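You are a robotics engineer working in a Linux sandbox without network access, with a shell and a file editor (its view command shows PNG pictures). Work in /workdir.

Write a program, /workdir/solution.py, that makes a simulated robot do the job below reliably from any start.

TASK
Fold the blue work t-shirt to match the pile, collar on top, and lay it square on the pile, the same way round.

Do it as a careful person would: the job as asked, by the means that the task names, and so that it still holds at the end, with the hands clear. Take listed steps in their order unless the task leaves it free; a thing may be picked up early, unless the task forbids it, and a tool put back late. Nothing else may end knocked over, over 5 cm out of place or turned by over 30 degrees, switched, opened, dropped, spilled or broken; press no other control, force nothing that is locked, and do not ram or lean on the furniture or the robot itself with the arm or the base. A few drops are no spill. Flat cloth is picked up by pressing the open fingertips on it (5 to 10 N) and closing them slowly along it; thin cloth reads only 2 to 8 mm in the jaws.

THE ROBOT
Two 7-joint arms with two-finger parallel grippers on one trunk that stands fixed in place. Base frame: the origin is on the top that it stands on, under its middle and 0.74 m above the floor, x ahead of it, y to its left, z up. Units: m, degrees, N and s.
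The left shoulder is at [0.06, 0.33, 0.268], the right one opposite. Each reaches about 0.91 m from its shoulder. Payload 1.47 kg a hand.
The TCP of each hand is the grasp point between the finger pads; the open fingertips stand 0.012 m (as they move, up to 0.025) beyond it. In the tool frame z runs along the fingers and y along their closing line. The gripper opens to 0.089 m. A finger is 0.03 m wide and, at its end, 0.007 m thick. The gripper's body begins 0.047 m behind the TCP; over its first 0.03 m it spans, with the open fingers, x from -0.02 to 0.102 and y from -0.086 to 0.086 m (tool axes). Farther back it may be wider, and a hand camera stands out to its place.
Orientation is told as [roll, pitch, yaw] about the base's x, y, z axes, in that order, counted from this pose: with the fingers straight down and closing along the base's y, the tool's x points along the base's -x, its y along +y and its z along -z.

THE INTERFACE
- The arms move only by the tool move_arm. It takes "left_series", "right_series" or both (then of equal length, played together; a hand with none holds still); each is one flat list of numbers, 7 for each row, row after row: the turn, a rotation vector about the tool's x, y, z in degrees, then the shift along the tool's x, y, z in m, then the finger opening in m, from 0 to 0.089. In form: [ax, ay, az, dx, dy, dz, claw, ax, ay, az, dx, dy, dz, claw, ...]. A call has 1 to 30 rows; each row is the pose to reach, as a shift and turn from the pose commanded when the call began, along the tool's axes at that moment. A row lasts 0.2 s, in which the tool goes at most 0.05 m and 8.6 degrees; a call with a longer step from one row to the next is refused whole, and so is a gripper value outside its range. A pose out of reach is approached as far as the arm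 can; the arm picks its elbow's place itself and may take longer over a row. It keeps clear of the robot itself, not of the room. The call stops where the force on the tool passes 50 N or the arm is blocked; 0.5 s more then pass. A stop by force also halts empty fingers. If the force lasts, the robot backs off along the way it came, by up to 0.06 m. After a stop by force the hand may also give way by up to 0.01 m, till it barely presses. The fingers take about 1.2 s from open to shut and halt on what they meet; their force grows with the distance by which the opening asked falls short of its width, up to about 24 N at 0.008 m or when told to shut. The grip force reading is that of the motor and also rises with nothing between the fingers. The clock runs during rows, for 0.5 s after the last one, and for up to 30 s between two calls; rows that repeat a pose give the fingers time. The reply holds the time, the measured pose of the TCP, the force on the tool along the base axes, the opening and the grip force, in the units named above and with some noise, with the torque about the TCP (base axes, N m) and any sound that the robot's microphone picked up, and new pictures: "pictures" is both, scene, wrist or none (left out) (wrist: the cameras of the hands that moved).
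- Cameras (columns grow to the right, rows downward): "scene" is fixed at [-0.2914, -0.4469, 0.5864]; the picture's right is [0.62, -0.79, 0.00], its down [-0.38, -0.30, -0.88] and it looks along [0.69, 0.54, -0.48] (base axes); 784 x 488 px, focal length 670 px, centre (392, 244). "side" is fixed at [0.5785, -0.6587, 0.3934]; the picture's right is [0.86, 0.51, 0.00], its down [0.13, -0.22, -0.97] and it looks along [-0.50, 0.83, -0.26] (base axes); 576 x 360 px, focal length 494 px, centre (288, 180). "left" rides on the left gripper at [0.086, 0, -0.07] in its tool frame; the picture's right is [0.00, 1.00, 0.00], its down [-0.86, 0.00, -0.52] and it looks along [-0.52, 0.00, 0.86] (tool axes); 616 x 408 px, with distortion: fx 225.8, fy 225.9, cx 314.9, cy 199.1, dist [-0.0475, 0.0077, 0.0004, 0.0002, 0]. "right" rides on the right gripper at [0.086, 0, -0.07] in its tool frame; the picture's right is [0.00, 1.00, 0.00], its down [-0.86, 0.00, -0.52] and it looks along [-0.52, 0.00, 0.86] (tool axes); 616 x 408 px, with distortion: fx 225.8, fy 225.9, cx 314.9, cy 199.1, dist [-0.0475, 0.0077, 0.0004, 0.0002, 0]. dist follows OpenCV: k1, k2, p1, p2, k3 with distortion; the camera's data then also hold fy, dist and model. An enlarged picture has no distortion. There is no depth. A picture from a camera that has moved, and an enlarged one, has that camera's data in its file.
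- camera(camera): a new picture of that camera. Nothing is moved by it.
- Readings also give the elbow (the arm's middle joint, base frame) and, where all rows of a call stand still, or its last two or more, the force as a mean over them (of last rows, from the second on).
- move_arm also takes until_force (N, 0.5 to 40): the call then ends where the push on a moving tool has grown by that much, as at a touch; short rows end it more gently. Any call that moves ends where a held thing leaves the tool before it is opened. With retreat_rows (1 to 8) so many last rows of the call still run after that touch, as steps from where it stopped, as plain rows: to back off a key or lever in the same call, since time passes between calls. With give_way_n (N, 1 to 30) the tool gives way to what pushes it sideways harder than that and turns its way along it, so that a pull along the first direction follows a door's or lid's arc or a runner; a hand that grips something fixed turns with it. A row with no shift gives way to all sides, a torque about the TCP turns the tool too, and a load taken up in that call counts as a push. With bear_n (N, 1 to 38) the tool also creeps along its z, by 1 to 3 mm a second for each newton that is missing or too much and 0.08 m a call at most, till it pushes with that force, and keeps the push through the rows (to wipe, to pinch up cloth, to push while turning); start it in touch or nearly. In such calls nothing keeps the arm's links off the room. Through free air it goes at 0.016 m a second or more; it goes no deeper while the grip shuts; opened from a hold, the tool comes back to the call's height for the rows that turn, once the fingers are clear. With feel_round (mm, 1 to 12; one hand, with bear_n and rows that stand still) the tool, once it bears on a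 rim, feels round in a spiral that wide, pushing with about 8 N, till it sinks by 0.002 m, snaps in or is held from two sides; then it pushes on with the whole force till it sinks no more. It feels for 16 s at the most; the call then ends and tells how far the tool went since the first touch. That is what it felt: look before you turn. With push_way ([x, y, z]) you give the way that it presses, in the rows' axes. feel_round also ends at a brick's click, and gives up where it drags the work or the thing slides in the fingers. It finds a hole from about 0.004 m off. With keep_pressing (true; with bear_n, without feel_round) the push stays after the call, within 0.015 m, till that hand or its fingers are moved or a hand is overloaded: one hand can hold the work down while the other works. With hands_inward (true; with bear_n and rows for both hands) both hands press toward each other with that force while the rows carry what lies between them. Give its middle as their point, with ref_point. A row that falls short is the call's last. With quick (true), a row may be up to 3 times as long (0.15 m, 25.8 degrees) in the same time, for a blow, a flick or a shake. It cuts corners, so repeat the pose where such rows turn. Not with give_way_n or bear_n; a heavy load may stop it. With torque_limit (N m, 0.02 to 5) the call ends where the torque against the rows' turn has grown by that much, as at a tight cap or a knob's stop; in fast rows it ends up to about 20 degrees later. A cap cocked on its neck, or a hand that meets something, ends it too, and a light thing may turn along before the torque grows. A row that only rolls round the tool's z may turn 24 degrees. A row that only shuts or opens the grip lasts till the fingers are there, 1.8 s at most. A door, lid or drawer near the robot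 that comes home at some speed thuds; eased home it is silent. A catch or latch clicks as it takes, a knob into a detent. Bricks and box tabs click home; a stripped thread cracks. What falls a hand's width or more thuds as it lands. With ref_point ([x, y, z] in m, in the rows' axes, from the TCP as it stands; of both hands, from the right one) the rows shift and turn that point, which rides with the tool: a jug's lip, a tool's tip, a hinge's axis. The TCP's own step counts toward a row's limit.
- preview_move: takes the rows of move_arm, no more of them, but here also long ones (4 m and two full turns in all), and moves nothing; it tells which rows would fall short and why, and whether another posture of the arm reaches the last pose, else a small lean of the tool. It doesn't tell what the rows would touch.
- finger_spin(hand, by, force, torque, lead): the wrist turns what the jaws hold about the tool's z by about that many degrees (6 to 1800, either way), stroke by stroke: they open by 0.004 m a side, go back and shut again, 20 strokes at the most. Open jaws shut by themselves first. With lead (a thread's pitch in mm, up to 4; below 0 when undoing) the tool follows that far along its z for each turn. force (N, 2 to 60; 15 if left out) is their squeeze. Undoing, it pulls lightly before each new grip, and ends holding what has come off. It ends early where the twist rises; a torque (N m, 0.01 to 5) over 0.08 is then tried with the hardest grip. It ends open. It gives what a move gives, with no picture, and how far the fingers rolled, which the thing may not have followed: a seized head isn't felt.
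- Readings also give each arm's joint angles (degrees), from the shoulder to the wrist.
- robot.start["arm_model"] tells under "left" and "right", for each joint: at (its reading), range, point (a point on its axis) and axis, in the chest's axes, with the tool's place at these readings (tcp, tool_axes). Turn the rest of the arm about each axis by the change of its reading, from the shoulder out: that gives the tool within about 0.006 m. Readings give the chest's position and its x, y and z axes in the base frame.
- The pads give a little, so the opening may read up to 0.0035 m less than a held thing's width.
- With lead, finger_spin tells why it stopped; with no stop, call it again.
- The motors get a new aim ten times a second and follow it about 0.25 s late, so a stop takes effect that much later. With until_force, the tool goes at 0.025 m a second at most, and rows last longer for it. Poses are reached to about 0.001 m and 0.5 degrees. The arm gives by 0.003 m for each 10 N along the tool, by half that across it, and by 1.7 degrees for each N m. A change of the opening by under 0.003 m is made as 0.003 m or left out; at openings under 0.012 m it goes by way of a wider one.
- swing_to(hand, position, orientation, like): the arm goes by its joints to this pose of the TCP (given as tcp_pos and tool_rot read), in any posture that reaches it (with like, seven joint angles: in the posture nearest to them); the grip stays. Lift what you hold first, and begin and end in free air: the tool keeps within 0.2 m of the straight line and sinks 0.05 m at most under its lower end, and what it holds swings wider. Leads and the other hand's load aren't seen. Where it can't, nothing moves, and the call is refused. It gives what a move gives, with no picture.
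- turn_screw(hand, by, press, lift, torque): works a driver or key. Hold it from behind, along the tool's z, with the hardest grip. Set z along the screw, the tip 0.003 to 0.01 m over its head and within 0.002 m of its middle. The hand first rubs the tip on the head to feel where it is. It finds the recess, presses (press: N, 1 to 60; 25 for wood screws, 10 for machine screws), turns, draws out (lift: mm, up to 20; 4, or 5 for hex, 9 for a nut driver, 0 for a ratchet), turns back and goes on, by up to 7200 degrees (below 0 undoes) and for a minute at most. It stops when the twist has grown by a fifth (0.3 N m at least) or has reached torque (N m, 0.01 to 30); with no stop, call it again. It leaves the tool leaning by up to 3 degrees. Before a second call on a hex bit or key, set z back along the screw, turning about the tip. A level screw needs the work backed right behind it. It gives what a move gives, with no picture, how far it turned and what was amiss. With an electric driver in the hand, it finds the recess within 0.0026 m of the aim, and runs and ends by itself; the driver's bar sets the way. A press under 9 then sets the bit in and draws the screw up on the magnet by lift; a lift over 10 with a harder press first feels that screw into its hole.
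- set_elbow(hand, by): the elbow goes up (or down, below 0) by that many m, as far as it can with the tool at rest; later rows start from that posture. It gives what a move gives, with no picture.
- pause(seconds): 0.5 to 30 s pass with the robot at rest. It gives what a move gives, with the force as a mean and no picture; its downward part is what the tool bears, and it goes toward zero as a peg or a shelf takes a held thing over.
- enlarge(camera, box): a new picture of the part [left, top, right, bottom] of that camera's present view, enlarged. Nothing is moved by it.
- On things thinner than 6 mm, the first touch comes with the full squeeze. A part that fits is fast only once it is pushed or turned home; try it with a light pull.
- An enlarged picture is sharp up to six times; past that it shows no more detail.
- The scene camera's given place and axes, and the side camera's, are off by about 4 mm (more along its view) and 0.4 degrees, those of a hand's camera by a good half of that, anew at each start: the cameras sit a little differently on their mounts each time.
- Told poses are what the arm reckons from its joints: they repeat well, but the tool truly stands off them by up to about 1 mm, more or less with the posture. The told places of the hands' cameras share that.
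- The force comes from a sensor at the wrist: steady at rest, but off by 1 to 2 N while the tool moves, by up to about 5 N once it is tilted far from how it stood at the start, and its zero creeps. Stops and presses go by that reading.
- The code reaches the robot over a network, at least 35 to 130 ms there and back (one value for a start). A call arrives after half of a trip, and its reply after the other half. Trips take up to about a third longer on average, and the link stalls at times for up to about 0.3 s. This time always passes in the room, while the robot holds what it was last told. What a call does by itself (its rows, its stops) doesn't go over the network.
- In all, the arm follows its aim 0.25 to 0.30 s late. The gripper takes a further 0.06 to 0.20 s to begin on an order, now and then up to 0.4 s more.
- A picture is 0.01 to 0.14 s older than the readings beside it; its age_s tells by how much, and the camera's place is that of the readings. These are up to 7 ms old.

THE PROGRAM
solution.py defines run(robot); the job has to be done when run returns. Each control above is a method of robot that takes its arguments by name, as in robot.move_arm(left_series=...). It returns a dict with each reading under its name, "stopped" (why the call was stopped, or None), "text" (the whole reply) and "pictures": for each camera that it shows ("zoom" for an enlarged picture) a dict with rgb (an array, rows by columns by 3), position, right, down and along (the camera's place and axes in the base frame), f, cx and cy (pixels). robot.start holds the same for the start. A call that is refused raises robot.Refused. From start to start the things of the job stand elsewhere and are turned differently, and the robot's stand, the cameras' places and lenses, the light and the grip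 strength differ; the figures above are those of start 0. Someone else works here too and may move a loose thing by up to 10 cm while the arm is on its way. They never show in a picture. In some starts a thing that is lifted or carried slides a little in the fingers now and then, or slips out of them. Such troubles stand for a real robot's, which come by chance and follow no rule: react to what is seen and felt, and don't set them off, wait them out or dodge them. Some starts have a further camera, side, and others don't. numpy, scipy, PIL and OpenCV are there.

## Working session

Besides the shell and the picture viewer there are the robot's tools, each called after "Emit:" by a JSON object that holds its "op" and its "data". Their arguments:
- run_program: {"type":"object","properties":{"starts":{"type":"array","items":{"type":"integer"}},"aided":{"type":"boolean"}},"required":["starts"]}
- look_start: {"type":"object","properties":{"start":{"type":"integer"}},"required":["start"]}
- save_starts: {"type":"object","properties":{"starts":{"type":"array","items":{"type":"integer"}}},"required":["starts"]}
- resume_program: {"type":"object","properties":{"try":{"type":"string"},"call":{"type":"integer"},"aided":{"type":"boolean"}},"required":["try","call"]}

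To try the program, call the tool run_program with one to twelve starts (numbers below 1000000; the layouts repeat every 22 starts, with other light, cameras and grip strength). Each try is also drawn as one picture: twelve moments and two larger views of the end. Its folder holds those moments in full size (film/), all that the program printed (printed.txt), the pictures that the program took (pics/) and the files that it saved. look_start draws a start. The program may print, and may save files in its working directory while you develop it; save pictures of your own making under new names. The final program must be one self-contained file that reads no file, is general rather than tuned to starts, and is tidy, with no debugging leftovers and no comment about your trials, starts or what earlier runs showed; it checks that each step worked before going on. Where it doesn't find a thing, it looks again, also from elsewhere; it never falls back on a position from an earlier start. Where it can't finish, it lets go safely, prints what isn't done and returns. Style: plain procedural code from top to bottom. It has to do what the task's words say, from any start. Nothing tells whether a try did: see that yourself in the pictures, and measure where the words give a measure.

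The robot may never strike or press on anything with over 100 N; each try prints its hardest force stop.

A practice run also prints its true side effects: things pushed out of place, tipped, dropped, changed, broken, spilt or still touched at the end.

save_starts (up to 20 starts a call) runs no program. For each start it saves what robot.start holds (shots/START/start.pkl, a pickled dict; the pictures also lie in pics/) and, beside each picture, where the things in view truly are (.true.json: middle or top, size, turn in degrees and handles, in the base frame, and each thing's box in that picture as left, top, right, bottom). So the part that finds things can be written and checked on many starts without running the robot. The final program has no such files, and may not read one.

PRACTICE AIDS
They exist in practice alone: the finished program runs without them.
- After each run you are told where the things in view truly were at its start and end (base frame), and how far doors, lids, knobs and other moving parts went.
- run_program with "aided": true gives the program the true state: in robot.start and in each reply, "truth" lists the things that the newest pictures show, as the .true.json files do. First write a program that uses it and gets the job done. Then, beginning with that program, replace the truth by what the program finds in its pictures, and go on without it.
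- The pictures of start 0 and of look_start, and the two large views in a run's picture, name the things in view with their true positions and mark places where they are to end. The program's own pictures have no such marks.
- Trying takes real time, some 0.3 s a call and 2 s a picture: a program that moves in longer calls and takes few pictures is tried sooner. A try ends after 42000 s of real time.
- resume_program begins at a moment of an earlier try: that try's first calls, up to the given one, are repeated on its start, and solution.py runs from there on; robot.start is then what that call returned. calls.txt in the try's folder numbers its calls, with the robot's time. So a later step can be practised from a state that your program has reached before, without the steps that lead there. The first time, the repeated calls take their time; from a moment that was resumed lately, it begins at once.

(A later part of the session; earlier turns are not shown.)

```bash
cd /workdir && ls && wc -l src/* && ls runs | tail -30 && cat src/a_head.py src/d_see.py
```

```text
dev
pics
runs
shots
solution.py
src
start0
tools
view
   88 src/a_head.py
  206 src/b_plan.py
  138 src/c_move.py
  181 src/d_see.py
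  227 src/e_route.py
  273 src/f_steps.py
 1113 total
027_start40
027_start47
027_start49
027_start54
027_start59
027_start68
028_start57
028_start66
028_start71
028_start81
028_start83
028_start90
029_start103
029_start105
029_start51
029_start82
029_start88
029_start93
030_start112
030_start26
030_start53
030_start67
030_start69
030_start72
031_start34
031_start36
031_start41
031_start42
031_start74
031_start76
"""Fold the t-shirt like those on the pile and lay it on top of them.

The shirt is handled four times, each time with both hands:
1. It is hung from its sleeves and laid down so that the hem lies open.
2. It is hung from the hem and laid down front up, with the shoulders flat.
3. It is hung from one side fold and laid down over the other: a strip as wide as the pile.
4. The strip is hung from its middle, which halves it, and is laid on the pile, collar first.

Places are in the base frame, in m and degrees. Pairs are in the order left hand, right hand.
"""
import itertools
import re

import cv2
import numpy as np
from scipy import ndimage, sparse
from scipy.linalg import block_diag
from scipy.spatial.transform import Rotation, Slerp

HANDS = ("left", "right")
WIDE_OPEN = 0.089
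FINGERTIP = 0.0246

SHIRT_LENGTH = 0.685
SHIRT_WIDTH = 0.48
FOLDED = np.array([0.35, 0.275])
LETTERING_BEHIND = 0.072
PILE_HEIGHT = 0.06
TABLE = np.array([1.2, 0.7])

# Maps of the workplace, as seen from above, have a value for each of these places.
CELL = 0.002
GRID = np.stack(np.meshgrid(np.arange(-0.5, 1.1, CELL), np.arange(-1.0, 1.0, CELL), indexing="ij"), -1)

# What the program knows: the robot, its last reply, its arms, the table and the pile.
KNOWN = {}
RANDOM = np.random.default_rng(0)


class Setback(Exception):
    """A step did not work."""


# ---------------------------------------------------------------- plane geometry

def heading(angle):
    return np.stack([np.cos(np.radians(angle)), np.sin(np.radians(angle))], -1)


def bearing(vector):
    return np.degrees(np.arctan2(vector[..., 1], vector[..., 0]))


def wrapped(angle):
    return (angle + 180) % 360 - 180


def from_frame(frame, points):
    """Table places of points given as (ahead, leftward) in a frame (x, y, angle)."""
    frame, points = np.asarray(frame, float), np.asarray(points, float)
    return (frame[..., :2] + points[..., :1] * heading(frame[..., 2])
            + points[..., 1:2] * heading(frame[..., 2] + 90))


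def to_frame(frame, points):
    return (np.asarray(points)[..., :2] - frame[:2]) @ heading(frame[2] + np.array([0, 90])).T


def moved(frame, point, turn=0.0):
    return np.array([*from_frame(frame, point), frame[2] + turn])


def mirrored(points):
    return np.array([(ahead, sign * aside) for ahead, aside in points for sign in (1, -1)])


def outside(frame, size, points):
    """How far points lie outside a rectangle about a frame; below zero inside it."""
    over = np.abs(to_frame(frame, points)) - size / 2
    return np.linalg.norm(np.maximum(over, 0), axis=-1) + np.minimum(over.max(-1), 0)


def looked_up(values, points):
    """The values of a map at some points."""
    cells = (points[..., :2] - GRID[0, 0]) / CELL
    return ndimage.map_coordinates(values, np.moveaxis(cells, -1, 0), order=1, mode="nearest")


# ---------------------------------------------------------------- seeing

# The shirts are bluer than the first of these tints, the table is less blue than the second.
BLUE, WOOD = 0.15, -0.07


def seen_at(picture, values, places, height):
    """Values over a hand's picture, read at places of that height; NaN out of view and behind the open jaws."""
    rays = np.concatenate([places, np.full(places.shape[:-1] + (1,), height)], -1) - picture["position"]
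    depth = np.maximum(rays @ picture["along"], 1e-3)
    x, y = np.clip(rays @ picture["right"] / depth, -2.5, 2.5), np.clip(rays @ picture["down"] / depth, -1.5, 1.5)
    hidden = (y > 0.74) | ((y > 0.16) & (np.abs(x) > 0.3) & (np.abs(x) < 0.55 + 1.4 * y))
    k1, k2, p1, p2, k3 = picture.get("dist", [0] * 5)
    square = x * x + y * y
    scale = 1 + square * (k1 + square * (k2 + square * k3))
    column = picture["cx"] + picture["f"] * (x * scale + 2 * p1 * x * y + p2 * (square + 2 * x * x))
    row = picture["cy"] + picture.get("fy", picture["f"]) * (y * scale + p1 * (square + 2 * y * y) + 2 * p2 * x * y)
    read = ndimage.map_coordinates(values, [row - 0.5, column - 0.5], order=1, cval=np.nan)
    return np.where(hidden, np.nan, read)


def blueness(picture, places, height):
    red, _, blue = np.moveaxis(picture["rgb"].astype(float), 2, 0)
    return seen_at(picture, (blue - red) / (blue + red + 20), places, height)


def blend(pictures, layers, places):
    """One map from a map per picture, each counting most straight under its camera; zero where none sees."""
    weights = np.array([np.isfinite(layer) / (0.05 + ((places - picture["position"][:2]) ** 2).sum(-1)) ** 3
                        for picture, layer in zip(pictures, layers)])
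    return (weights * np.nan_to_num(layers)).sum(0) / np.maximum(weights.sum(0), 1e-9)


def blue_map(pictures, places, height):
    return blend(pictures, [blueness(picture, places, height) for picture in pictures], places)


def depth_in(area):
    """How far each cell lies inside an area; below zero outside it."""
    return (ndimage.distance_transform_edt(area) - ndimage.distance_transform_edt(~area)) * CELL


def best_rectangle(scores, size):
    """The frame of the rectangle of that size that gathers the most of a map over the grid, and its mean."""
    def best_at(angle):
        frame = np.array([0.3, 0.0, angle])
        cells = np.float32((from_frame(frame, patch) - GRID[0, 0]) / CELL)
        means = cv2.blur(cv2.remap(smooth, cells[..., 1], cells[..., 0], cv2.INTER_LINEAR), window,
                         borderType=cv2.BORDER_CONSTANT)
        return means.max(), *from_frame(frame, patch[means >= means.max() - 1e-4].mean(0)), angle

    step = 0.005
    smooth = cv2.GaussianBlur(np.float32(scores), (0, 0), 1.5)
    patch = np.stack(np.meshgrid(*[np.arange(-1.1, 1.1, step)] * 2, indexing="ij"), -1)
    window = tuple(int(side / step) // 2 * 2 + 1 for side in size[::-1])
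    rough = max(best_at(angle) for angle in range(0, 180, 2))[3]
    mean, *frame = max(best_at(angle) for angle in rough + np.arange(-2, 2.1, 0.5))
    return np.array(frame), mean


def find_table(pictures):
    """The table is the rectangle across whose edges the warm colour of the wood falls off most."""
    slopes = []
    for picture in pictures:
        tint = blueness(picture, GRID, 0.0)
        slope = np.gradient(ndimage.gaussian_filter(np.where(tint > BLUE, np.nan, tint), 2), CELL)
        slopes.append(slope / np.hypot(np.hypot(*slope), 3.0))
    outflow = sum(np.gradient(blend(pictures, [slope[axis] for slope in slopes], GRID), CELL, axis=axis)
                  for axis in (0, 1))
    frame, mean = best_rectangle(outflow, TABLE)
    return frame, mean * TABLE.prod() / (2 * TABLE.sum())


def find_space(pictures):
    """How far each cell lies inside the space for the arms: the table, the robot's place and where grainy floor shows."""
    table = outside(KNOWN["table"], TABLE, GRID)
    clear = table < 0.02
    for picture in pictures:
        light = np.log(picture["rgb"].sum(-1) + 30.0)
        grain = ndimage.median_filter(np.abs(ndimage.gaussian_laplace(light, 1.2))[::2, ::2], 7)
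        grain = seen_at(picture, cv2.resize(grain, light.shape[::-1]), GRID, 0.0)
        clear |= grain > 1.25 * np.nanmedian(grain[table < 0])
    clear = ndimage.gaussian_filter(clear * 1.0, 0.015 / CELL) > 0.5
    own = np.all(np.abs(GRID) < (0.22, 0.48), -1)
    free = (table < 0) | own | (depth_in(clear) > 0.075)
    return ndimage.gaussian_filter(depth_in(free), 3)


def find_pile(pictures):
    """The pile is the blue rectangle; its frame points to the collar, away from the lettering."""
    tint = blue_map(pictures, GRID, PILE_HEIGHT - 0.01)
    frame, filled = best_rectangle(ndimage.binary_fill_holes(tint > BLUE), FOLDED)
    inner = outside(frame, FOLDED, GRID) < -0.045
    printed = inner & (tint < 0.7 * np.median(tint[inner]))
    if printed.sum() < 50:
        return frame, 0.0
    if to_frame(frame, GRID[printed])[:, 0].mean() > 0:
        frame[2] = wrapped(frame[2] + 180)
    return frame, filled


def find_shirt(pictures, height):
    """The cells that the shirt covers: the largest blue patch on the table beside the pile, if there is one."""
    tint = blue_map(pictures, GRID, height)
    tint[(outside(KNOWN["table"], TABLE, GRID) > 0.04) | (outside(KNOWN["pile"], FOLDED, GRID) < 0.025)] = 0
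    patches, count = ndimage.label(ndimage.binary_opening(tint > BLUE, iterations=2))
    areas = np.bincount(patches.ravel())[1:] * CELL ** 2
    if not count or areas.max() < 0.02:
        return None
    return ndimage.binary_fill_holes(patches == 1 + areas.argmax())


def farthest(cloth, angle):
    """The point of the shirt that lies farthest toward a bearing."""
    points = GRID[cloth]
    reach = points @ heading(angle)
    return points[reach > reach.max() - CELL].mean(0)


def just_inside(cloth, ends):
    """Places a finger's width inside some ends of the shirt."""
    points = GRID[cloth]
    return np.array([points[np.linalg.norm(points - end, axis=1) < 0.048].mean(0) for end in ends])


def far_ends(cloth):
    """The two ends of the shirt, the way it is longest."""
    points = GRID[cloth]
    angle = max(range(0, 180, 3), key=lambda angle: np.ptp(points @ heading(angle)))
    return np.array([farthest(cloth, angle), farthest(cloth, angle + 180)])


def corners_toward(cloth, angle):
    """The shirt's corners toward a bearing: the one to the left of that way, then the other."""
    return np.array([farthest(cloth, angle + 32), farthest(cloth, angle - 32)])


def find_shoulder(cloth, angle, sign):
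    """The frame between the tips of a collar that lies toward a bearing, as told by the left (1) or the right (-1)
    shoulder, and how far the outline of that shoulder is off its shape."""
    shape = np.array([(-0.017, 0.02), (-0.01, 0.05), (-0.001, 0.072), (-0.009, 0.085), (-0.015, 0.1), (-0.022, 0.12),
                      (-0.032, 0.145), (-0.043, 0.17)]) * [1, sign]
    middle = GRID[cloth].mean(0)
    tries = np.mgrid[-0.05:0.02:0.001, -0.07:0.07:0.002, -20:21:2].reshape(3, -1).T
    tries[:, 0] += (farthest(cloth, angle) - middle) @ heading(angle)
    frames = np.c_[from_frame((*middle, angle), tries), angle + tries[:, 2]]
    misfits = np.sqrt((looked_up(depth_in(cloth), from_frame(frames[:, None], shape)) ** 2).mean(1))
    return frames[misfits.argmin()], misfits.min()


def creases(pictures, cloth, place):
    """How sharply light and shade change on the cloth about a place."""
    lights = [seen_at(picture, np.log(picture["rgb"].sum(-1) + 30.0), GRID, 0.008) for picture in pictures]
    sharpness = blend(pictures, [np.abs(ndimage.gaussian_laplace(light, 2.5)) for light in lights], GRID)
    return np.percentile(sharpness[(depth_in(cloth) > 0.016) & (np.linalg.norm(GRID - place, axis=-1) < 0.045)], 95)


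def edge_along(cloth, start, angle):
    """Where the shirt ends, going from a place on it toward a bearing."""
    ray = start + np.arange(0, 0.5, 0.001)[:, None] * heading(angle)
    return ray[np.argmax(looked_up(cloth * 1.0, ray) < 0.5)]


def find_print(pictures, area, height):
    """The frame of the chest print within an area: the middle of its lettering, pointing to the yellow emblem."""
    tint = blue_map(pictures, GRID[area], height)
    places, pale = GRID[area][tint < 0.72 * np.median(tint)], tint[tint < 0.72 * np.median(tint)]
    if len(places) < 200 or pale.min() > -0.05:
        return None
    emblem = np.median(places[pale < pale.min() / 2], 0)
    letters = places[np.linalg.norm(places - emblem, axis=1) > 0.045]
    counts = [(np.sum(np.abs((letters - emblem) @ heading(angle) + 0.058) < 0.014), angle) for angle in range(360)]
    letters = letters[np.abs((letters - emblem) @ heading(max(counts)[1]) + 0.058) < 0.02]
    if len(letters) < 100:
        return None
    across = np.linalg.svd(letters - letters.mean(0), full_matrices=False)[2][1]
    frame = np.array([*letters.mean(0), bearing(across * np.sign(across @ (emblem - letters.mean(0))))])
    frame[:2] = from_frame(frame, (0, np.percentile(to_frame(frame, letters)[:, 1], [2, 98]).mean()))
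    return frame
```

```bash
cd /workdir && cat src/f_steps.py
```

```text
# ---------------------------------------------------------------- looking round

# The lean and the outward turn of the resting hands for one look after another.
LOOKS = ((5, 0), (30, 0), (20, 45))


def overview(look):
    withdraw()
    swing(posture_for(rest_aims(*look)))
    return hand_pictures()


def look_for_shirt(height):
    """Pictures from above the table and the cells that the shirt covers."""
    pictures = []
    for look in LOOKS:
        pictures += overview(look)
        cloth = find_shirt(pictures, height)
        if cloth is not None:
            return pictures, cloth
    raise Setback("the shirt is not to be seen on the table", survey)


def view_of_pile():
    """A picture from straight above the pile."""
    side, aims = pile_side(), rest_aims()
    way = KNOWN["pile"][:2] - KNOWN["shoulders"][side]
    reach = max(np.linalg.norm(way) - 0.06, 0.315)
    aims[side] = aim((*KNOWN["shoulders"][side] + reach * heading(bearing(way)), 0.49), bearing(way), EXACT, min(90 * reach - 22, 18))
    set_out(posture_for(aims))
    return hand_pictures([side])


def measure_pile():
    """Take the pile's place and turn anew, from the print on its top shirt."""
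    pictures = view_of_pile()
    KNOWN["space"] = np.maximum(KNOWN["space"], find_space(pictures))
    top = ndimage.binary_fill_holes(blue_map(pictures, GRID, PILE_HEIGHT) > BLUE)
    lettering = find_print(pictures, (depth_in(top) > 0.03) & (outside(KNOWN["pile"], FOLDED, GRID) < 0.04), PILE_HEIGHT)
    if lettering is None:
        raise Setback("the pile is not where it was", survey)
    KNOWN["pile"] = moved(lettering, (LETTERING_BEHIND, 0))


# ---------------------------------------------------------------- the parts of a handling

def approach(plans, cloth):
    """Hover over the cloth for the best plan that the robot finds in reach; gives that plan."""
    for plan in plans:
        if plan["clash"] < 3:
            set_out(plan["run"][0])
            if shortfall(plan["run"][1:]) < 0.003:
                break
    else:
        raise Setback("the arms do not reach")
    for side, picture in enumerate(hand_pictures()):
        near = np.linalg.norm(GRID - plan["aims"]["down"][-1][side, :2], axis=-1) < 0.08
        tint = blueness(picture, GRID[near], 0.008)
        if np.where(cloth[near], tint < WOOD, tint > BLUE).sum() > 0.25 * np.isfinite(tint).sum():
            raise Setback("the shirt has been moved")
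    return plan


def take(plan, opening, least):
    """Pinch the cloth and lift it; the jaws must read that width at least, which tells how many layers they have."""
    KNOWN.update(jaws=opening, plan=plan)
    follow(plan["down"], 0.02)
    pinch(opening)
    check_grip(least)
    for postures in plan["lift"][:1], plan["lift"][1:]:
        follow(postures)
        check_grip(0.0015)


def draw_taut(plan):
    """Part the hands till the cloth pulls, and fit the rest of the plan to that spread."""
    slack, wide = (np.subtract(*plan["aims"][leg][-1][:, :3]) for leg in ("lift", "apart"))
    across, reserve = wide / np.linalg.norm(wide), np.linalg.norm(wide - slack)
    rows = np.zeros((2, 16, 7))
    for side, sign in enumerate((0.5, -0.5)):
        rows[side, :, 3:6] = np.linspace(0, sign * reserve * across @ pose_now(side)[1], 17)[1:]
    call("move_arm", left_series=rows[0].ravel().tolist(), right_series=rows[1].ravel().tolist(), until_force=3)
    check_grip(0.001)
    left, right = (held_point(place + FINGERTIP * axes[:, 2], axes) for place, axes in map(pose_now, (0, 1)))
    spread = (left - right) @ across - reserve / 7
    aims = np.concatenate([plan["aims"][leg] for leg in ("apart", "apart", "lay", "away")])
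    excess = np.maximum((aims[:, 0, :3] - aims[:, 1, :3]) @ across - spread, 0)
    aims[:, :, :3] -= excess[:, None, None] * [across / 2, -across / 2]
    guess = np.concatenate([[readings("joint angles")] * 2, plan["lay"], plan["away"]])
    run = solve(aims, guess, 15, np.arange(len(aims))[:, None] > 0)[1]
    plan.update(lay=run[2:-1], away=run[-1:])


def allow_for_roll(plan):
    """Fingers that point the way they go wind some cloth round their tips, so they must go less far."""
    aims, way = np.array(plan["aims"]["lay"]), heading(plan["hem"])
    for side in (0, 1):
        fingers = arm_chain(side, plan["lay"][:, side])[3][:, :2, 2]
        aims[:, side, :2] -= 0.03 * np.outer(np.maximum(fingers @ way, 0), way)
    plan["aims"]["lay"] = aims


def lay_down(plan, pace=0.04):
    follow(plan["lay"][:3], pace)
    follow(plan["lay"][3:], pace)
    check_grip(0.001)
    set_jaws([0.035])
    KNOWN.update(plan=None, hem=plan["hem"], spread_out=True)
    follow(plan["away"])


def stand_back():
    """Take the cloth back to where it was pinched and let go of it."""
    plan, KNOWN["plan"] = KNOWN["plan"], None
    if plan is None:
        return
    run = np.concatenate([plan["lift"], plan["lay"]])
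    if tips_now()[:, 2].min() > 0.04:
        reached = np.linalg.norm(tips_of(run) - tips_now(), axis=-1).sum(1).argmin()
        for posture in *run[:reached][::-1], plan["down"].mean(0):
            follow(posture[None])
    set_jaws([0.035])
    follow(plan["hover"])


# ---------------------------------------------------------------- the steps

def survey():
    """Find the table and the pile."""
    swing(posture_for(rest_aims()))
    pictures = hand_pictures()
    for look in LOOKS[1:]:
        pictures += overview(look)
        table, contrast = find_table(pictures)
        pile, filled = find_pile(pictures)
        if contrast > 0.1 and filled > 0.82:
            break
    else:
        raise Setback("the table or the pile is not to be seen")
    KNOWN.update(table=table, pile=pile, hem=0 if abs(pile[2]) > 90 else 180, spread_out=False, back_up=False)
    KNOWN["space"] = find_space(pictures)
    measure_pile()


def open_hem():
    """Hang the shirt from its sleeves and lay it down with its hem open."""
    _, cloth = look_for_shirt(0.012)
    ahead = 180 if (abs(KNOWN["hem"]) < 90) != KNOWN["back_up"] else 0
    if KNOWN["spread_out"]:
        routes = sleeve_routes(just_inside(cloth, corners_toward(cloth, KNOWN["hem"] + 180)), ahead, FROM_SHOULDERS)
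    else:
        routes = sleeve_routes(just_inside(cloth, far_ends(cloth)), ahead, FROM_SLEEVES)
    plan = approach(ranked(routes, 30), cloth)
    take(plan, 0.045, 0.0015)
    draw_taut(plan)
    lay_down(plan)
    KNOWN["back_up"] = False


def lay_flat():
    """Hang the shirt from its hem and lay it down flat."""
    _, cloth = look_for_shirt(0.004)
    corners = corners_toward(cloth, KNOWN["hem"])
    if not 0.2 < np.linalg.norm(corners[0] - corners[1]) < SHIRT_WIDTH + 0.04:
        raise Setback("the hem's corners are not to be seen", open_hem)
    hem = wrapped(bearing(corners[0] - corners[1]) - 90)
    points = corners - (0.04 + 0.006 * min(KNOWN["retries"], 2)) * heading(hem + np.array([45, -45]))
    plan = approach(ranked(hem_routes(points, 0 if abs(hem) < 90 else 180), 15), cloth)
    take(plan, 0.05, 0.0025)
    draw_taut(plan)
    lay_down(plan)


def fold_line(pictures, cloth, waist, sign):
    """The ends of the left (1) or the right (-1) side fold, and the doubt whether that shoulder lies flat: not above 1."""
    neck, misfit = find_shoulder(cloth, waist[2], sign)
    shoulder = edge_along(cloth, from_frame(neck, (-0.1, 0.94 * sign * FOLD_ASIDE)), neck[2]) - SHOULDER_INSET * heading(neck[2])
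    hem = edge_along(cloth, from_frame(waist, (0, sign * FOLD_ASIDE)), waist[2] + 180) + HEM_INSET * heading(waist[2])
    return np.array([shoulder, hem]), max(misfit / 0.004, creases(pictures, cloth, shoulder) / 0.016)


def fold_sides():
    """Fold both sides of the shirt under it."""
    pictures, cloth = look_for_shirt(0.004)
    corners = corners_toward(cloth, KNOWN["hem"])
    collar = bearing(corners[0] - corners[1]) + 90
    sides = np.array([edge_along(cloth, corners.mean(0) + HEM_INSET * heading(collar), collar + turn) for turn in (90, -90)])
    if abs(np.linalg.norm(sides[0] - sides[1]) - SHIRT_WIDTH) > 0.06:
        raise Setback("the hem does not lie open", open_hem)
    lines, doubts = zip(*[fold_line(pictures, cloth, (*sides.mean(0), collar), sign) for sign in (1, -1)])
    plans = ranked(strip_routes(lines, doubts), 30)
    if plans[0]["doubt"] > 1 + 0.3 * KNOWN["retries"] or plans[0]["clash"] > 1:
        raise Setback("no shoulder lies flat and in reach", open_hem)
    plan = approach(plans, cloth)
    take(plan, 0.06, 0.0025)
    draw_taut(plan)
    lay_down(plan)


def lay_on_pile():
    """Halve the shirt and lay it on the pile."""
    measure_pile()
    pictures, cloth = look_for_shirt(0.008)
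    lettering = find_print(pictures, depth_in(cloth) > 0.02, 0.012)
    if lettering is None:
        KNOWN["back_up"] = np.ptp(GRID[cloth] @ heading(KNOWN["hem"])) > SHIRT_LENGTH - 0.08
        raise Setback("the print is not on top", lay_flat)
    sides = np.array([[edge_along(cloth, from_frame(lettering, (ahead, 0)), lettering[2] + turn) for turn in (90, -90)]
                      for ahead in np.linspace(-0.3, 0.14, 12)])
    if np.abs(np.linalg.norm(sides[:, 0] - sides[:, 1], axis=1) - 2 * FOLD_ASIDE).max() > 0.05:
        raise Setback("the sides are not folded evenly", lay_flat)
    slope, aside = np.polyfit(*to_frame(lettering, sides.mean(1)).T, 1)
    crease = moved(moved(lettering, (0, aside), np.degrees(slope)), (-0.108, 0))
    plan = approach(ranked(pile_routes(crease), 60), cloth)
    take(plan, 0.07, 0.0025)
    allow_for_roll(plan)
    draw_taut(plan)
    lay_down(plan, 0.02)


def flaw_on_pile():
    """What is amiss with the shirt on the pile, if anything."""
    pile, pictures = KNOWN["pile"], view_of_pile()
    withdraw()
    lettering = find_print(pictures, outside(pile, FOLDED, GRID) < -0.02, PILE_HEIGHT + 0.03)
    if lettering is None:
        return "its print is not on top"
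    patches = ndimage.label(ndimage.binary_opening(blue_map(pictures, GRID, PILE_HEIGHT + 0.01) > BLUE, iterations=2))[0]
    stack = GRID[patches == np.median(patches[outside(pile, FOLDED, GRID) < 0])]
    overhang = outside(pile, FOLDED + 0.01, stack).max()
    shift = np.abs(to_frame(pile, from_frame(lettering, (LETTERING_BEHIND, 0)))).max()
    turn = abs(wrapped(lettering[2] - pile[2]))
    if overhang > 0.025 or shift > 0.03 or turn > 10:
        return f"it hangs over by {overhang:.3f} m, and its print is {shift:.3f} m and {turn:.0f} degrees off"
    return None


def check_pile():
    """Check that the folded shirt lies square on the pile."""
    flaw = flaw_on_pile()
    if flaw:
        print(f"Not done: the shirt does not lie square on the pile; {flaw}.")


def begin(robot):
    chest = np.array(robot.start["chest position"])
    arms = [{name: np.array(value, float) for name, value in robot.start["arm_model"][hand].items()} for hand in HANDS]
    KNOWN.update(robot=robot, reply=robot.start, chest=chest, arms=arms, jaws=WIDE_OPEN, plan=None,
                 shoulders=np.array([(chest + arm["point"][0])[:2] for arm in arms]),
                 space=np.ones(GRID.shape[:2]), pile=np.array([9.0, 9.0, 0.0]))
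    for side, mirror in enumerate((1, -1)):
        upright = arm_chain(side, np.zeros((1, 7)))[1][0, RIDES_ON]
        arms[side]["balls"] = np.einsum("bji,bj->bi", upright, ARM_BALLS[:, 1:4] * [1, mirror, 1])


def run(robot):
    begin(robot)
    steps = [survey, open_hem, lay_flat, fold_sides, lay_on_pile, check_pile]
    done, setbacks = 0, []
    while done < len(steps) and len(setbacks) < 7:
        try:
            stand_back()
            KNOWN["retries"] = setbacks.count(done)
            steps[done]()
            done += 1
        except (Setback, robot.Refused) as setback:
            print(f"Setback in {steps[done].__name__}: {setback.args[0]}")
            setbacks.append(done)
            done = min([done] + [steps.index(step) for step in setback.args[1:] if step in steps])
    if done < len(steps):
        stand_back()
        withdraw()
        print("Not done:", *[step.__doc__ for step in steps[done:]])
```

```bash
cd /workdir && cat src/e_route.py src/c_move.py
```

```text
# ---------------------------------------------------------------- routes for two hands with the shirt

HOVER = 0.13

# The side folds run this far from the shirt's middle. The strip is narrower than the pile, as it spreads on the way there.
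FOLD_ASIDE = 0.129
# A side fold is held this far from the shoulder's edge and from the hem, with about this span between the hands.
SHOULDER_INSET, HEM_INSET, SPAN = 0.024, 0.055, 0.57
# The strip is held this far from its middle. Held wider, its sides swing out; held closer, its collar buckles.
CREASE_ASIDE = 0.063

# The ways that lay the hem open, as (ahead, height, widest spread), by where the shirt is held.
FROM_SLEEVES = [(-0.035, 0.56, 0.65), (0.085, 0.43, 0.63), (0.185, 0.32, 0.61), (0.21, 0.21, 0.56), (0.175, 0.08, 0.5)]
FROM_SHOULDERS = [(-0.045, 0.62, 0.56), (0.0, 0.5, 0.56), (0.19, 0.3, 0.53), (0.24, 0.2, 0.52), (0.24, 0.08, 0.5)]


def free_room(places, overhang):
    """How far places lie from the pile, the robot's feet and a line that far beyond the table's edges."""
    room = np.minimum(overhang - outside(KNOWN["table"], TABLE, places), outside(KNOWN["pile"], FOLDED - 0.03, places) - 0.01)
    for x, y, _, radius in STAND_BALLS[STAND_BALLS[:, 2] < 0.15]:
        room = np.minimum(room, np.linalg.norm(places - (x, y), axis=-1) - radius + 0.01)
    return room


def places_for(outline, stations, ahead, count, overhang=0.0):
    """Good frames, pointing roughly to the bearing ahead, for laying cloth down; each with a cost.

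    The outline of the cloth is given for the frame's left half, the stations of the hands as pairs.
    """
    spots, step, half = GRID[::3, ::3], 3 * CELL, 80
    room = np.float32(free_room(spots, overhang))
    inside = room > 0
    found = []
    for off in range(-60, 61, 5):
        corners = np.int32(np.round(from_frame((0, 0, ahead + off), mirrored(outline)) / step + half))
        shape = cv2.fillConvexPoly(np.zeros((2 * half + 1,) * 2, np.uint8), cv2.convexHull(corners), 1).T
        gaps = cv2.erode(room, shape)[inside]
        frames = np.c_[spots[inside], np.full(len(gaps), ahead + off)]
        hands = left_first(from_frame(frames[:, None, None], np.reshape(stations, (-1, 2, 2))))
        reach, to_other = (np.linalg.norm(hands - KNOWN["shoulders"][::order], axis=-1) for order in (1, -1))
        strain = ((0.21 / np.minimum(reach, to_other)) ** 4 + (reach / 0.62) ** 8
                  + (np.maximum(0.05 - outside(KNOWN["pile"], FOLDED, hands), 0) / 0.02) ** 2
                  + (np.maximum(0.09 - looked_up(KNOWN["space"], hands), 0) / 0.03) ** 2)
        costs = (np.maximum(0.04 - gaps, 0) / 0.017) ** 3 + strain.sum((1, 2)) + (off / 35) ** 2
        found.append((costs.min(), off, frames[costs.argmin()]))
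    chosen = []
    for cost, _, frame in sorted(found):
        if all(abs(frame[2] - other[2]) >= 20 and cost < least + 8 for least, other in chosen):
            chosen.append((cost, frame))
    return chosen[:count]


def hands_at(frame, ahead, spread):
    """Places for the two hands, side by side across a frame."""
    return left_first(from_frame(frame, mirrored([(ahead, spread / 2)])))


def left_first(points):
    return np.take_along_axis(points, np.argsort(-points[..., 1:], -2), -2)


def stop(points, height, grips, firmness):
    """Aims for both hands. A grip is a facing, counted from the line from the right hand to the left, and a lean."""
    line = bearing(points[0] - points[1])
    return np.array([aim((*point, height + 0.017 * np.sin(np.radians(abs(lean)))), line + turn, firmness, lean)
                     for point, (turn, lean) in zip(points, grips)])


def upright_grips(*facings):
    return itertools.product([(facing, 0) for facing in facings], repeat=2)


def part_way(first, last, share):
    """Two hands' places on the way between two pairs of places; they turn so that the arms don't cross."""
    lines = np.array([first[0] - first[1], last[0] - last[1]])
    shares = np.array([1 - share, share])
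    line = heading(90 + shares @ wrapped(bearing(lines) - 90)) * (shares @ np.linalg.norm(lines, axis=1))
    return shares @ [first.mean(0), last.mean(0)] + np.outer([0.5, -0.5], line)


def route(price, points, grips, pinching, lift, frame, slack, lay, hem, berths=(0.22, 0.22)):
    """The aims for the legs of one handling: down to two points, up through (share of the way, height)
    to a slack spread, apart, along a frame through (ahead, height, widest spread), and away.

    The hem then lies toward the given bearing. On the way up each shoulder is given a berth by its
    own hand and by the other.
    """
    laid = [(hands_at(frame, ahead, spread), height) for ahead, height, spread in [(*lay[0][:2], slack), *lay]]
    lifted = [(part_way(points, laid[0][0], share), height) for share, height in lift]
    for (pair, height), side in itertools.product(lifted, (0, 1)):
        ways = np.linspace(pair[side], pair[1 - side], 9) - KNOWN["shoulders"][side]
        lacks = np.linspace(*berths, 9) / np.linalg.norm(ways, axis=1) - 1
        pair += ways[lacks.argmax()] * max(lacks.max(), 0) * min(height / 0.3, 1)
    legs = {"hover": [stop(points, HOVER, grips, LEAVING)],
            "down": [stop(points, height, grips, pinching) for height in (0.06, 0.008)],
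            "lift": [stop(*each, grips, CARRYING) for each in lifted] + [stop(*laid[0], grips, LAYING)],
            "apart": [stop(*laid[1], grips, LAYING)],
            "lay": [stop(*each, grips, LAYING) for each in laid[2:]],
            "away": [stop(laid[-1][0], laid[-1][1] + 0.1, grips, LEAVING)]}
    return {"price": price, "hem": wrapped(hem), "aims": legs}


def solved(route, guess, rounds):
    """A route made into a plan, with a cost and with postures for each leg, improved from a guess at them."""
    cost, run = solve(np.concatenate(list(route["aims"].values())), guess, rounds)
    legs = np.split(run, np.cumsum([len(aims) for aims in route["aims"].values()]))
    taken = as_followed(run)
    clash, drift = crowding(taken, 0), np.abs(taken[::4] - run).max()
    cost += route["price"] + crowding(taken, 1) / 3 + 5 * clash + max(drift - 5, 0) / 2
    return dict(route, **dict(zip(route["aims"], legs)), run=run, cost=cost, clash=clash)


def ranked(routes, tries, keep=4):
    """The best plans for some routes, each of which has a price; the best first.

    Each further try takes the best plan for one of the better routes and begins it with one arm held differently.
    While the best plan is poor, up to four times as many tries are made.
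    """
    def distinct(plans):
        kept = []
        for plan in sorted(plans, key=lambda plan: plan["cost"]):
            if all(np.abs(plan["run"] - other["run"]).max() > 30 for other in kept):
                kept.append(plan)
        return kept

    plans = distinct(solved(each, first_guess(np.concatenate(list(each["aims"].values()))), 8) for each in routes)
    for number in range(1, 4 * tries + 1):
        leaders = [plan for rank, plan in enumerate(plans) if all(plan["aims"] is not other["aims"] for other in plans[:rank])]
        plan = leaders[(RANDOM.geometric(0.3) - 1) % len(leaders)]
        aims, side = np.concatenate(list(plan["aims"].values())), RANDOM.integers(2)
        posture = plan["run"][0].copy()
        posture[side] = first_guess(aims[:1])[0, side] + RANDOM.normal(0, [25, 10, 40, 5, 30, 15, 30])
        plans = distinct(plans + [solved(plan, tracked(aims, posture), 8)])
        if number % tries == 0:
            plans = distinct(plans + [solved(plan, plan["run"], 40) for plan in plans[:keep]])
            if plans[0]["cost"] < plans[0]["price"] + 50:
                break
    return plans[:keep]


def sleeve_routes(ends, ahead, lay):
    """Routes for laying the hem open along that way, with the collar roughly toward the bearing ahead."""
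    _, height, spread = lay[0]
    lift = [(0.12, 0.13), (0.35, 0.27), (0.6, 0.4), (0.85, height - 0.06)]
    outline = [(-0.075, 0.24), (0.14, 0.29), (0.2, 0.26), (0.305, 0.1)]
    stations = mirrored([(-0.04, 0.3), (0, 0.215), (0.17, 0.3), (0.21, 0.25)])
    slack = min(np.linalg.norm(ends[0] - ends[1]), spread - 0.1)
    return [route(price, left_first(ends), grips, PLUCKING, lift, frame, slack, lay, frame[2] + 180)
            for price, frame in places_for(outline, stations, ahead, 2)
            for grips in upright_grips(0, -90, 180)]


def hem_routes(corners, ahead):
    """Routes for laying the shirt flat, with a pleat to shorten it and the hem roughly toward the bearing ahead."""
    lift = [(0.05, 0.14), (0.2, 0.30), (0.45, 0.46), (0.72, 0.61)]
    lay = [(-0.01, 0.695, 0.44)] + [(ahead, height, 0.423) for ahead, height in [
        (0.1, 0.555), (0.195, 0.44), (0.24, 0.39), (0.088, 0.235), (0.215, 0.13), (0.298, 0.048), (0.321, 0.014)]]
    outline = [(-0.01, 0.07), (0.075, 0.2), (0.14, 0.28), (0.23, 0.3), (0.375, 0.24)]
    stations = mirrored([(0.02, 0.215), (0.1, 0.215), (0.32, 0.215)])
    slack = min(np.linalg.norm(corners[0] - corners[1]), 0.39)
    return [route(price, left_first(corners), grips, PLUCKING, lift, frame, slack, lay, frame[2])
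            for price, frame in places_for(outline, stations, ahead, 3, 0.01)
            for grips in upright_grips(ahead + 135, ahead + 45)]


def strip_routes(fold_lines, doubts):
    """Routes for the side folds from the ends (shoulder, hem) of the left and the right fold line.

    Each line comes with a doubt whether its shoulder lies flat.
    """
    lift = [(0.05, 0.13), (0.25, 0.27), (0.5, 0.38), (0.75, 0.46)]
    lay = [(ahead, height, SPAN + 0.02) for ahead, height in [(0.09, 0.507), (-0.032, 0.372), (-0.118, 0.312), (-0.139, 0.253),
                                                              (-0.012, 0.141), (0.048, 0.076), (0.106, 0.018)]]
    outline = [(-SPAN / 2 - 0.035, 0.13), (SPAN / 2 + 0.015, 0.13), (SPAN / 2 + 0.045, 0.07)]
    stations = [((SPAN / 2, aside), (-SPAN / 2, aside)) for aside in (-FOLD_ASIDE, 0, FOLD_ASIDE)] + [mirrored([(-0.03, 0.13)])]
    strips = sorted((price + onward_cost(moved(strip, (-0.04, 0))), tuple(strip))
                    for collar in (90, -90) for price, strip in places_for(outline, stations, collar, 3, 0.03))
    return [dict(route(price + 60 * doubt ** 3, line if strip[2] > 0 else line[::-1], grips, PINCHING, lift,
                       moved(strip, (0, 0), turn), SPAN - 0.04, lay, strip[2] + 180), doubt=doubt)
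            for price, strip in strips[:3] for turn, line, doubt in zip((90, -90), fold_lines, doubts)
            for grips in upright_grips(0, 180)]


def pile_routes(crease):
    """Routes onto the pile from the frame in the middle of the strip's crease.

    The hand that comes from afar pinches with the lean that it needs over the pile, so that it
    does not twist the cloth. Where it needs none, both hands may lean a little to make room for each other.
    Where its reach is short, it holds the strip nearer to the edge, and lower, which swings the collar away from it.
    """
    pile, far = KNOWN["pile"], 1 - pile_side()
    shoulder = to_frame(pile, KNOWN["shoulders"][far])
    beyond = abs(shoulder[1]) - np.sqrt(max(0.89 ** 2 - (abs(shoulder[0]) + 0.16) ** 2, 0))
    aside, short = np.clip(beyond, CREASE_ASIDE, 0.085), np.clip(beyond - 0.085, 0, 0.02) * (shoulder[0] < 0)
    asides = np.sign(shoulder[1]) * np.where(np.arange(2) == far, aside, -CREASE_ASIDE)
    frame, spread = moved(pile, (0, asides.mean()), 180), np.ptp(asides)
    touch = -np.clip(shoulder[0] + np.sqrt(max(0.9 ** 2 - (abs(shoulder[1]) - aside - short) ** 2, 0)), 0.15, 0.178)
    lift = [(0, 0.2), (0.08, 0.37), (0.28, 0.425), (0.48, 0.425), (0.67, 0.425), (0.84, 0.425)]
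    lay = [(ahead, PILE_HEIGHT + height, spread + 0.01) for ahead, height in
           [(touch + 0.006, 0.355), (touch, 0.33), (touch + 0.058, 0.27), (-0.03, 0.21), (0.04, 0.15),
            (0.08, 0.1), (0.11, 0.06), (0.133, 0.04), (0.152, 0.025)]]
    lean = np.interp(beyond, (-0.1, 0.03), (25, 45))
    choices = list(itertools.product(*[[(180 * (1 - far), lean)] if side == far else [(0, 0), (180, 0)] for side in (0, 1)]))
    if beyond < -0.1:
        choices.append([(0, -13), (180, -13)])
    points = from_frame(crease, np.c_[[0, 0], asides])
    routes = [route(0, points, grips, PINCHING, lift, frame, spread - 0.01, lay, pile[2] + 180, (0.26, 0.16))
              for grips in choices]
    dip = (short + aside - CREASE_ASIDE) / 4
    easing = [(*short * heading(pile[2] + 90 * np.sign(shoulder[1])), -dip if side == far else dip) for side in (0, 1)]
    for each in routes:
        for aims in each["aims"]["lift"][-1:] + each["aims"]["apart"] + each["aims"]["lay"]:
            aims[:, :3] += np.multiply(easing, np.interp(aims[:, 2].min() - PILE_HEIGHT, (0.15, 0.33), (0, 1)))
    return routes


def pile_side():
    """The arm that stands nearer to the pile."""
    return np.linalg.norm(KNOWN["shoulders"] - KNOWN["pile"][:2], axis=1).argmin()


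def onward_cost(crease):
    """How hard it would be to bring a strip with that crease over the pile."""
    routes = [dict(each, aims={leg: each["aims"][leg] for leg in ("hover", "down", "lift")}) for each in pile_routes(crease)]
    return ranked(routes, 8, 2)[0]["cost"]


# ---------------------------------------------------------------- moving

def call(control, **arguments):
    """Use a control of the robot and keep its readings."""
    reply = getattr(KNOWN["robot"], control)(**arguments)
    if "left_tcp_pos" in reply:
        KNOWN["reply"] = reply
    return reply


def readings(name):
    return np.array([KNOWN["reply"][f"{hand}_{name}"] for hand in HANDS], float)


def pose_now(side):
    """The TCP and the tool's axes as last read."""
    return (readings("tcp_pos")[side],
            Rotation.from_euler("xyz", readings("tool_rot")[side], degrees=True).as_matrix() * [-1, 1, -1])


def tips_now():
    return np.array([place + FINGERTIP * axes[:, 2] for place, axes in map(pose_now, (0, 1))])


def tips_of(postures):
    return np.stack([arm_chain(side, postures[:, side])[2] for side in (0, 1)], 1)


def rows_through(postures, pace, turn):
    """The series that lead the hands through the poses of a run of postures, in rows of that size at most."""
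    shifts, turns = [], []
    for side in (0, 1):
        place, axes = pose_now(side)
        _, _, tips, tools = arm_chain(side, postures[:, side])
        shifts.append(np.r_[[np.zeros(3)], (tips - FINGERTIP * tools[:, :, 2] - place) @ axes])
        turns.append(Rotation.from_matrix(np.r_[[np.eye(3)], axes.T @ tools]))
    sizes = [np.linalg.norm(np.diff(shift, axis=0), axis=1) / pace for shift in shifts]
    sizes += [np.degrees((each[:-1].inv() * each[1:]).magnitude()) / turn for each in turns]
    marks = np.r_[0, np.cumsum(np.max(sizes, 0) // 1 + 1)]
    rows = np.arange(1, marks[-1] + 1)
    return {f"{hand}_series": np.column_stack(
        [Slerp(marks, each)(rows).as_rotvec(degrees=True), *[np.interp(rows, marks, axis) for axis in shift.T],
         np.full(len(rows), KNOWN["jaws"])]).ravel().tolist() for hand, shift, each in zip(HANDS, shifts, turns)}


def follow(postures, pace=0.04):
    """Move the hands through a run of postures, in as few calls as will do."""
    while len(postures):
        for count in range(len(postures), 0, -1):
            series = rows_through(postures[:count], pace, 8.2)
            if all(len(rows) <= 30 * 7 for rows in series.values()):
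                break
        stopped = call("move_arm", **series)["stopped"]
        if stopped and "held thing" in stopped and KNOWN["plan"] is None:
            continue
        if stopped:
            raise Setback(f"a move was stopped: {stopped}")
        if np.linalg.norm(tips_of(postures)[count - 1] - tips_now(), axis=1).max() > 0.025:
            raise Setback("a move fell short")
        postures = postures[count:]


def shortfall(postures):
    """By how much the robot says it would miss the poses of a run of postures."""
    text = call("preview_move", **rows_through(postures, np.inf, np.inf))["text"]
    return max(map(float, re.findall(r"short by (\d+\.?\d*) m", text)), default=0.0)


def set_jaws(openings, **options):
    """Run the jaws through some openings while the hands stand still."""
    rows = [number for opening in openings for number in (0, 0, 0, 0, 0, 0, float(opening))]
    KNOWN["jaws"] = float(openings[-1])
    call("move_arm", left_series=rows, right_series=rows, **options)


def swing(posture):
    """Swing the arms, one after the other, to a posture in free air."""
    for side in (1, 0):
        if np.abs(readings("joint angles") - posture)[side].max() < 4:
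            continue
        _, _, tip, tool = arm_chain(side, posture[None, side])
        turn = Rotation.from_matrix(tool[0] * [-1, 1, -1]).as_euler("xyz", degrees=True)
        stopped = call("swing_to", hand=HANDS[side], position=(tip[0] - FINGERTIP * tool[0, :, 2]).tolist(),
                       orientation=turn.tolist(), like=posture[side].tolist())["stopped"]
        if stopped:
            raise Setback(f"a swing was stopped: {stopped}")


def rest_aims(lean=5.0, outward=0.0):
    """Aims high over the table, from where the hands' cameras overlook it."""
    return np.array([aim((0.365 + 0.003 * lean, 0.24 * sign, 0.525), outward * sign, EXACT, lean) for sign in (1, -1)])


def posture_for(aims):
    aims = np.array([aims, aims])
    return solve(aims, first_guess(aims))[1][0]


def way_up(posture, steps=8):
    """A run of postures by which rows lead from a posture to the resting places, however the hands face there."""
    aims = np.zeros((steps + 1, 2, 10))
    aims[-1] = [aim(each[:3], 0, PASSING) for each in rest_aims()]
    straight = np.linspace(posture, posture_for(rest_aims()), steps + 1)
    straight[..., 6] = posture[:, 6]
    return solve(aims, straight, 30, np.arange(steps + 1)[:, None] > 0, (2e-3, 1.0), 2)[1]


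def withdraw():
    """Take both hands, open, to their resting places, unless they are there."""
    KNOWN["jaws"] = WIDE_OPEN
    if np.linalg.norm(readings("tcp_pos") - rest_aims()[:, :3], axis=1).max() > 0.1:
        follow(way_up(readings("joint angles"))[1:])


def set_out(posture):
    """Go to a posture by way of the resting places, where elbows and wrists are swung to suit it."""
    withdraw()
    run = way_up(posture)[::-1]
    swing(run[0])
    follow(run[1:])


def hand_pictures(sides=(0, 1)):
    return [call("camera", camera=HANDS[side])["pictures"][HANDS[side]] for side in sides]


def pinch(opening):
    """Press the open fingertips on the cloth and shut them slowly along it."""
    closing = np.linspace(opening, 0, int(opening / 0.014) + 2)
    set_jaws([opening, opening, *closing], bear_n=8.0)


def check_grip(least):
    for hand, width in zip(HANDS, readings("gripper_width")):
        if width < least:
            raise Setback(f"the {hand} hand does not hold the cloth")
```

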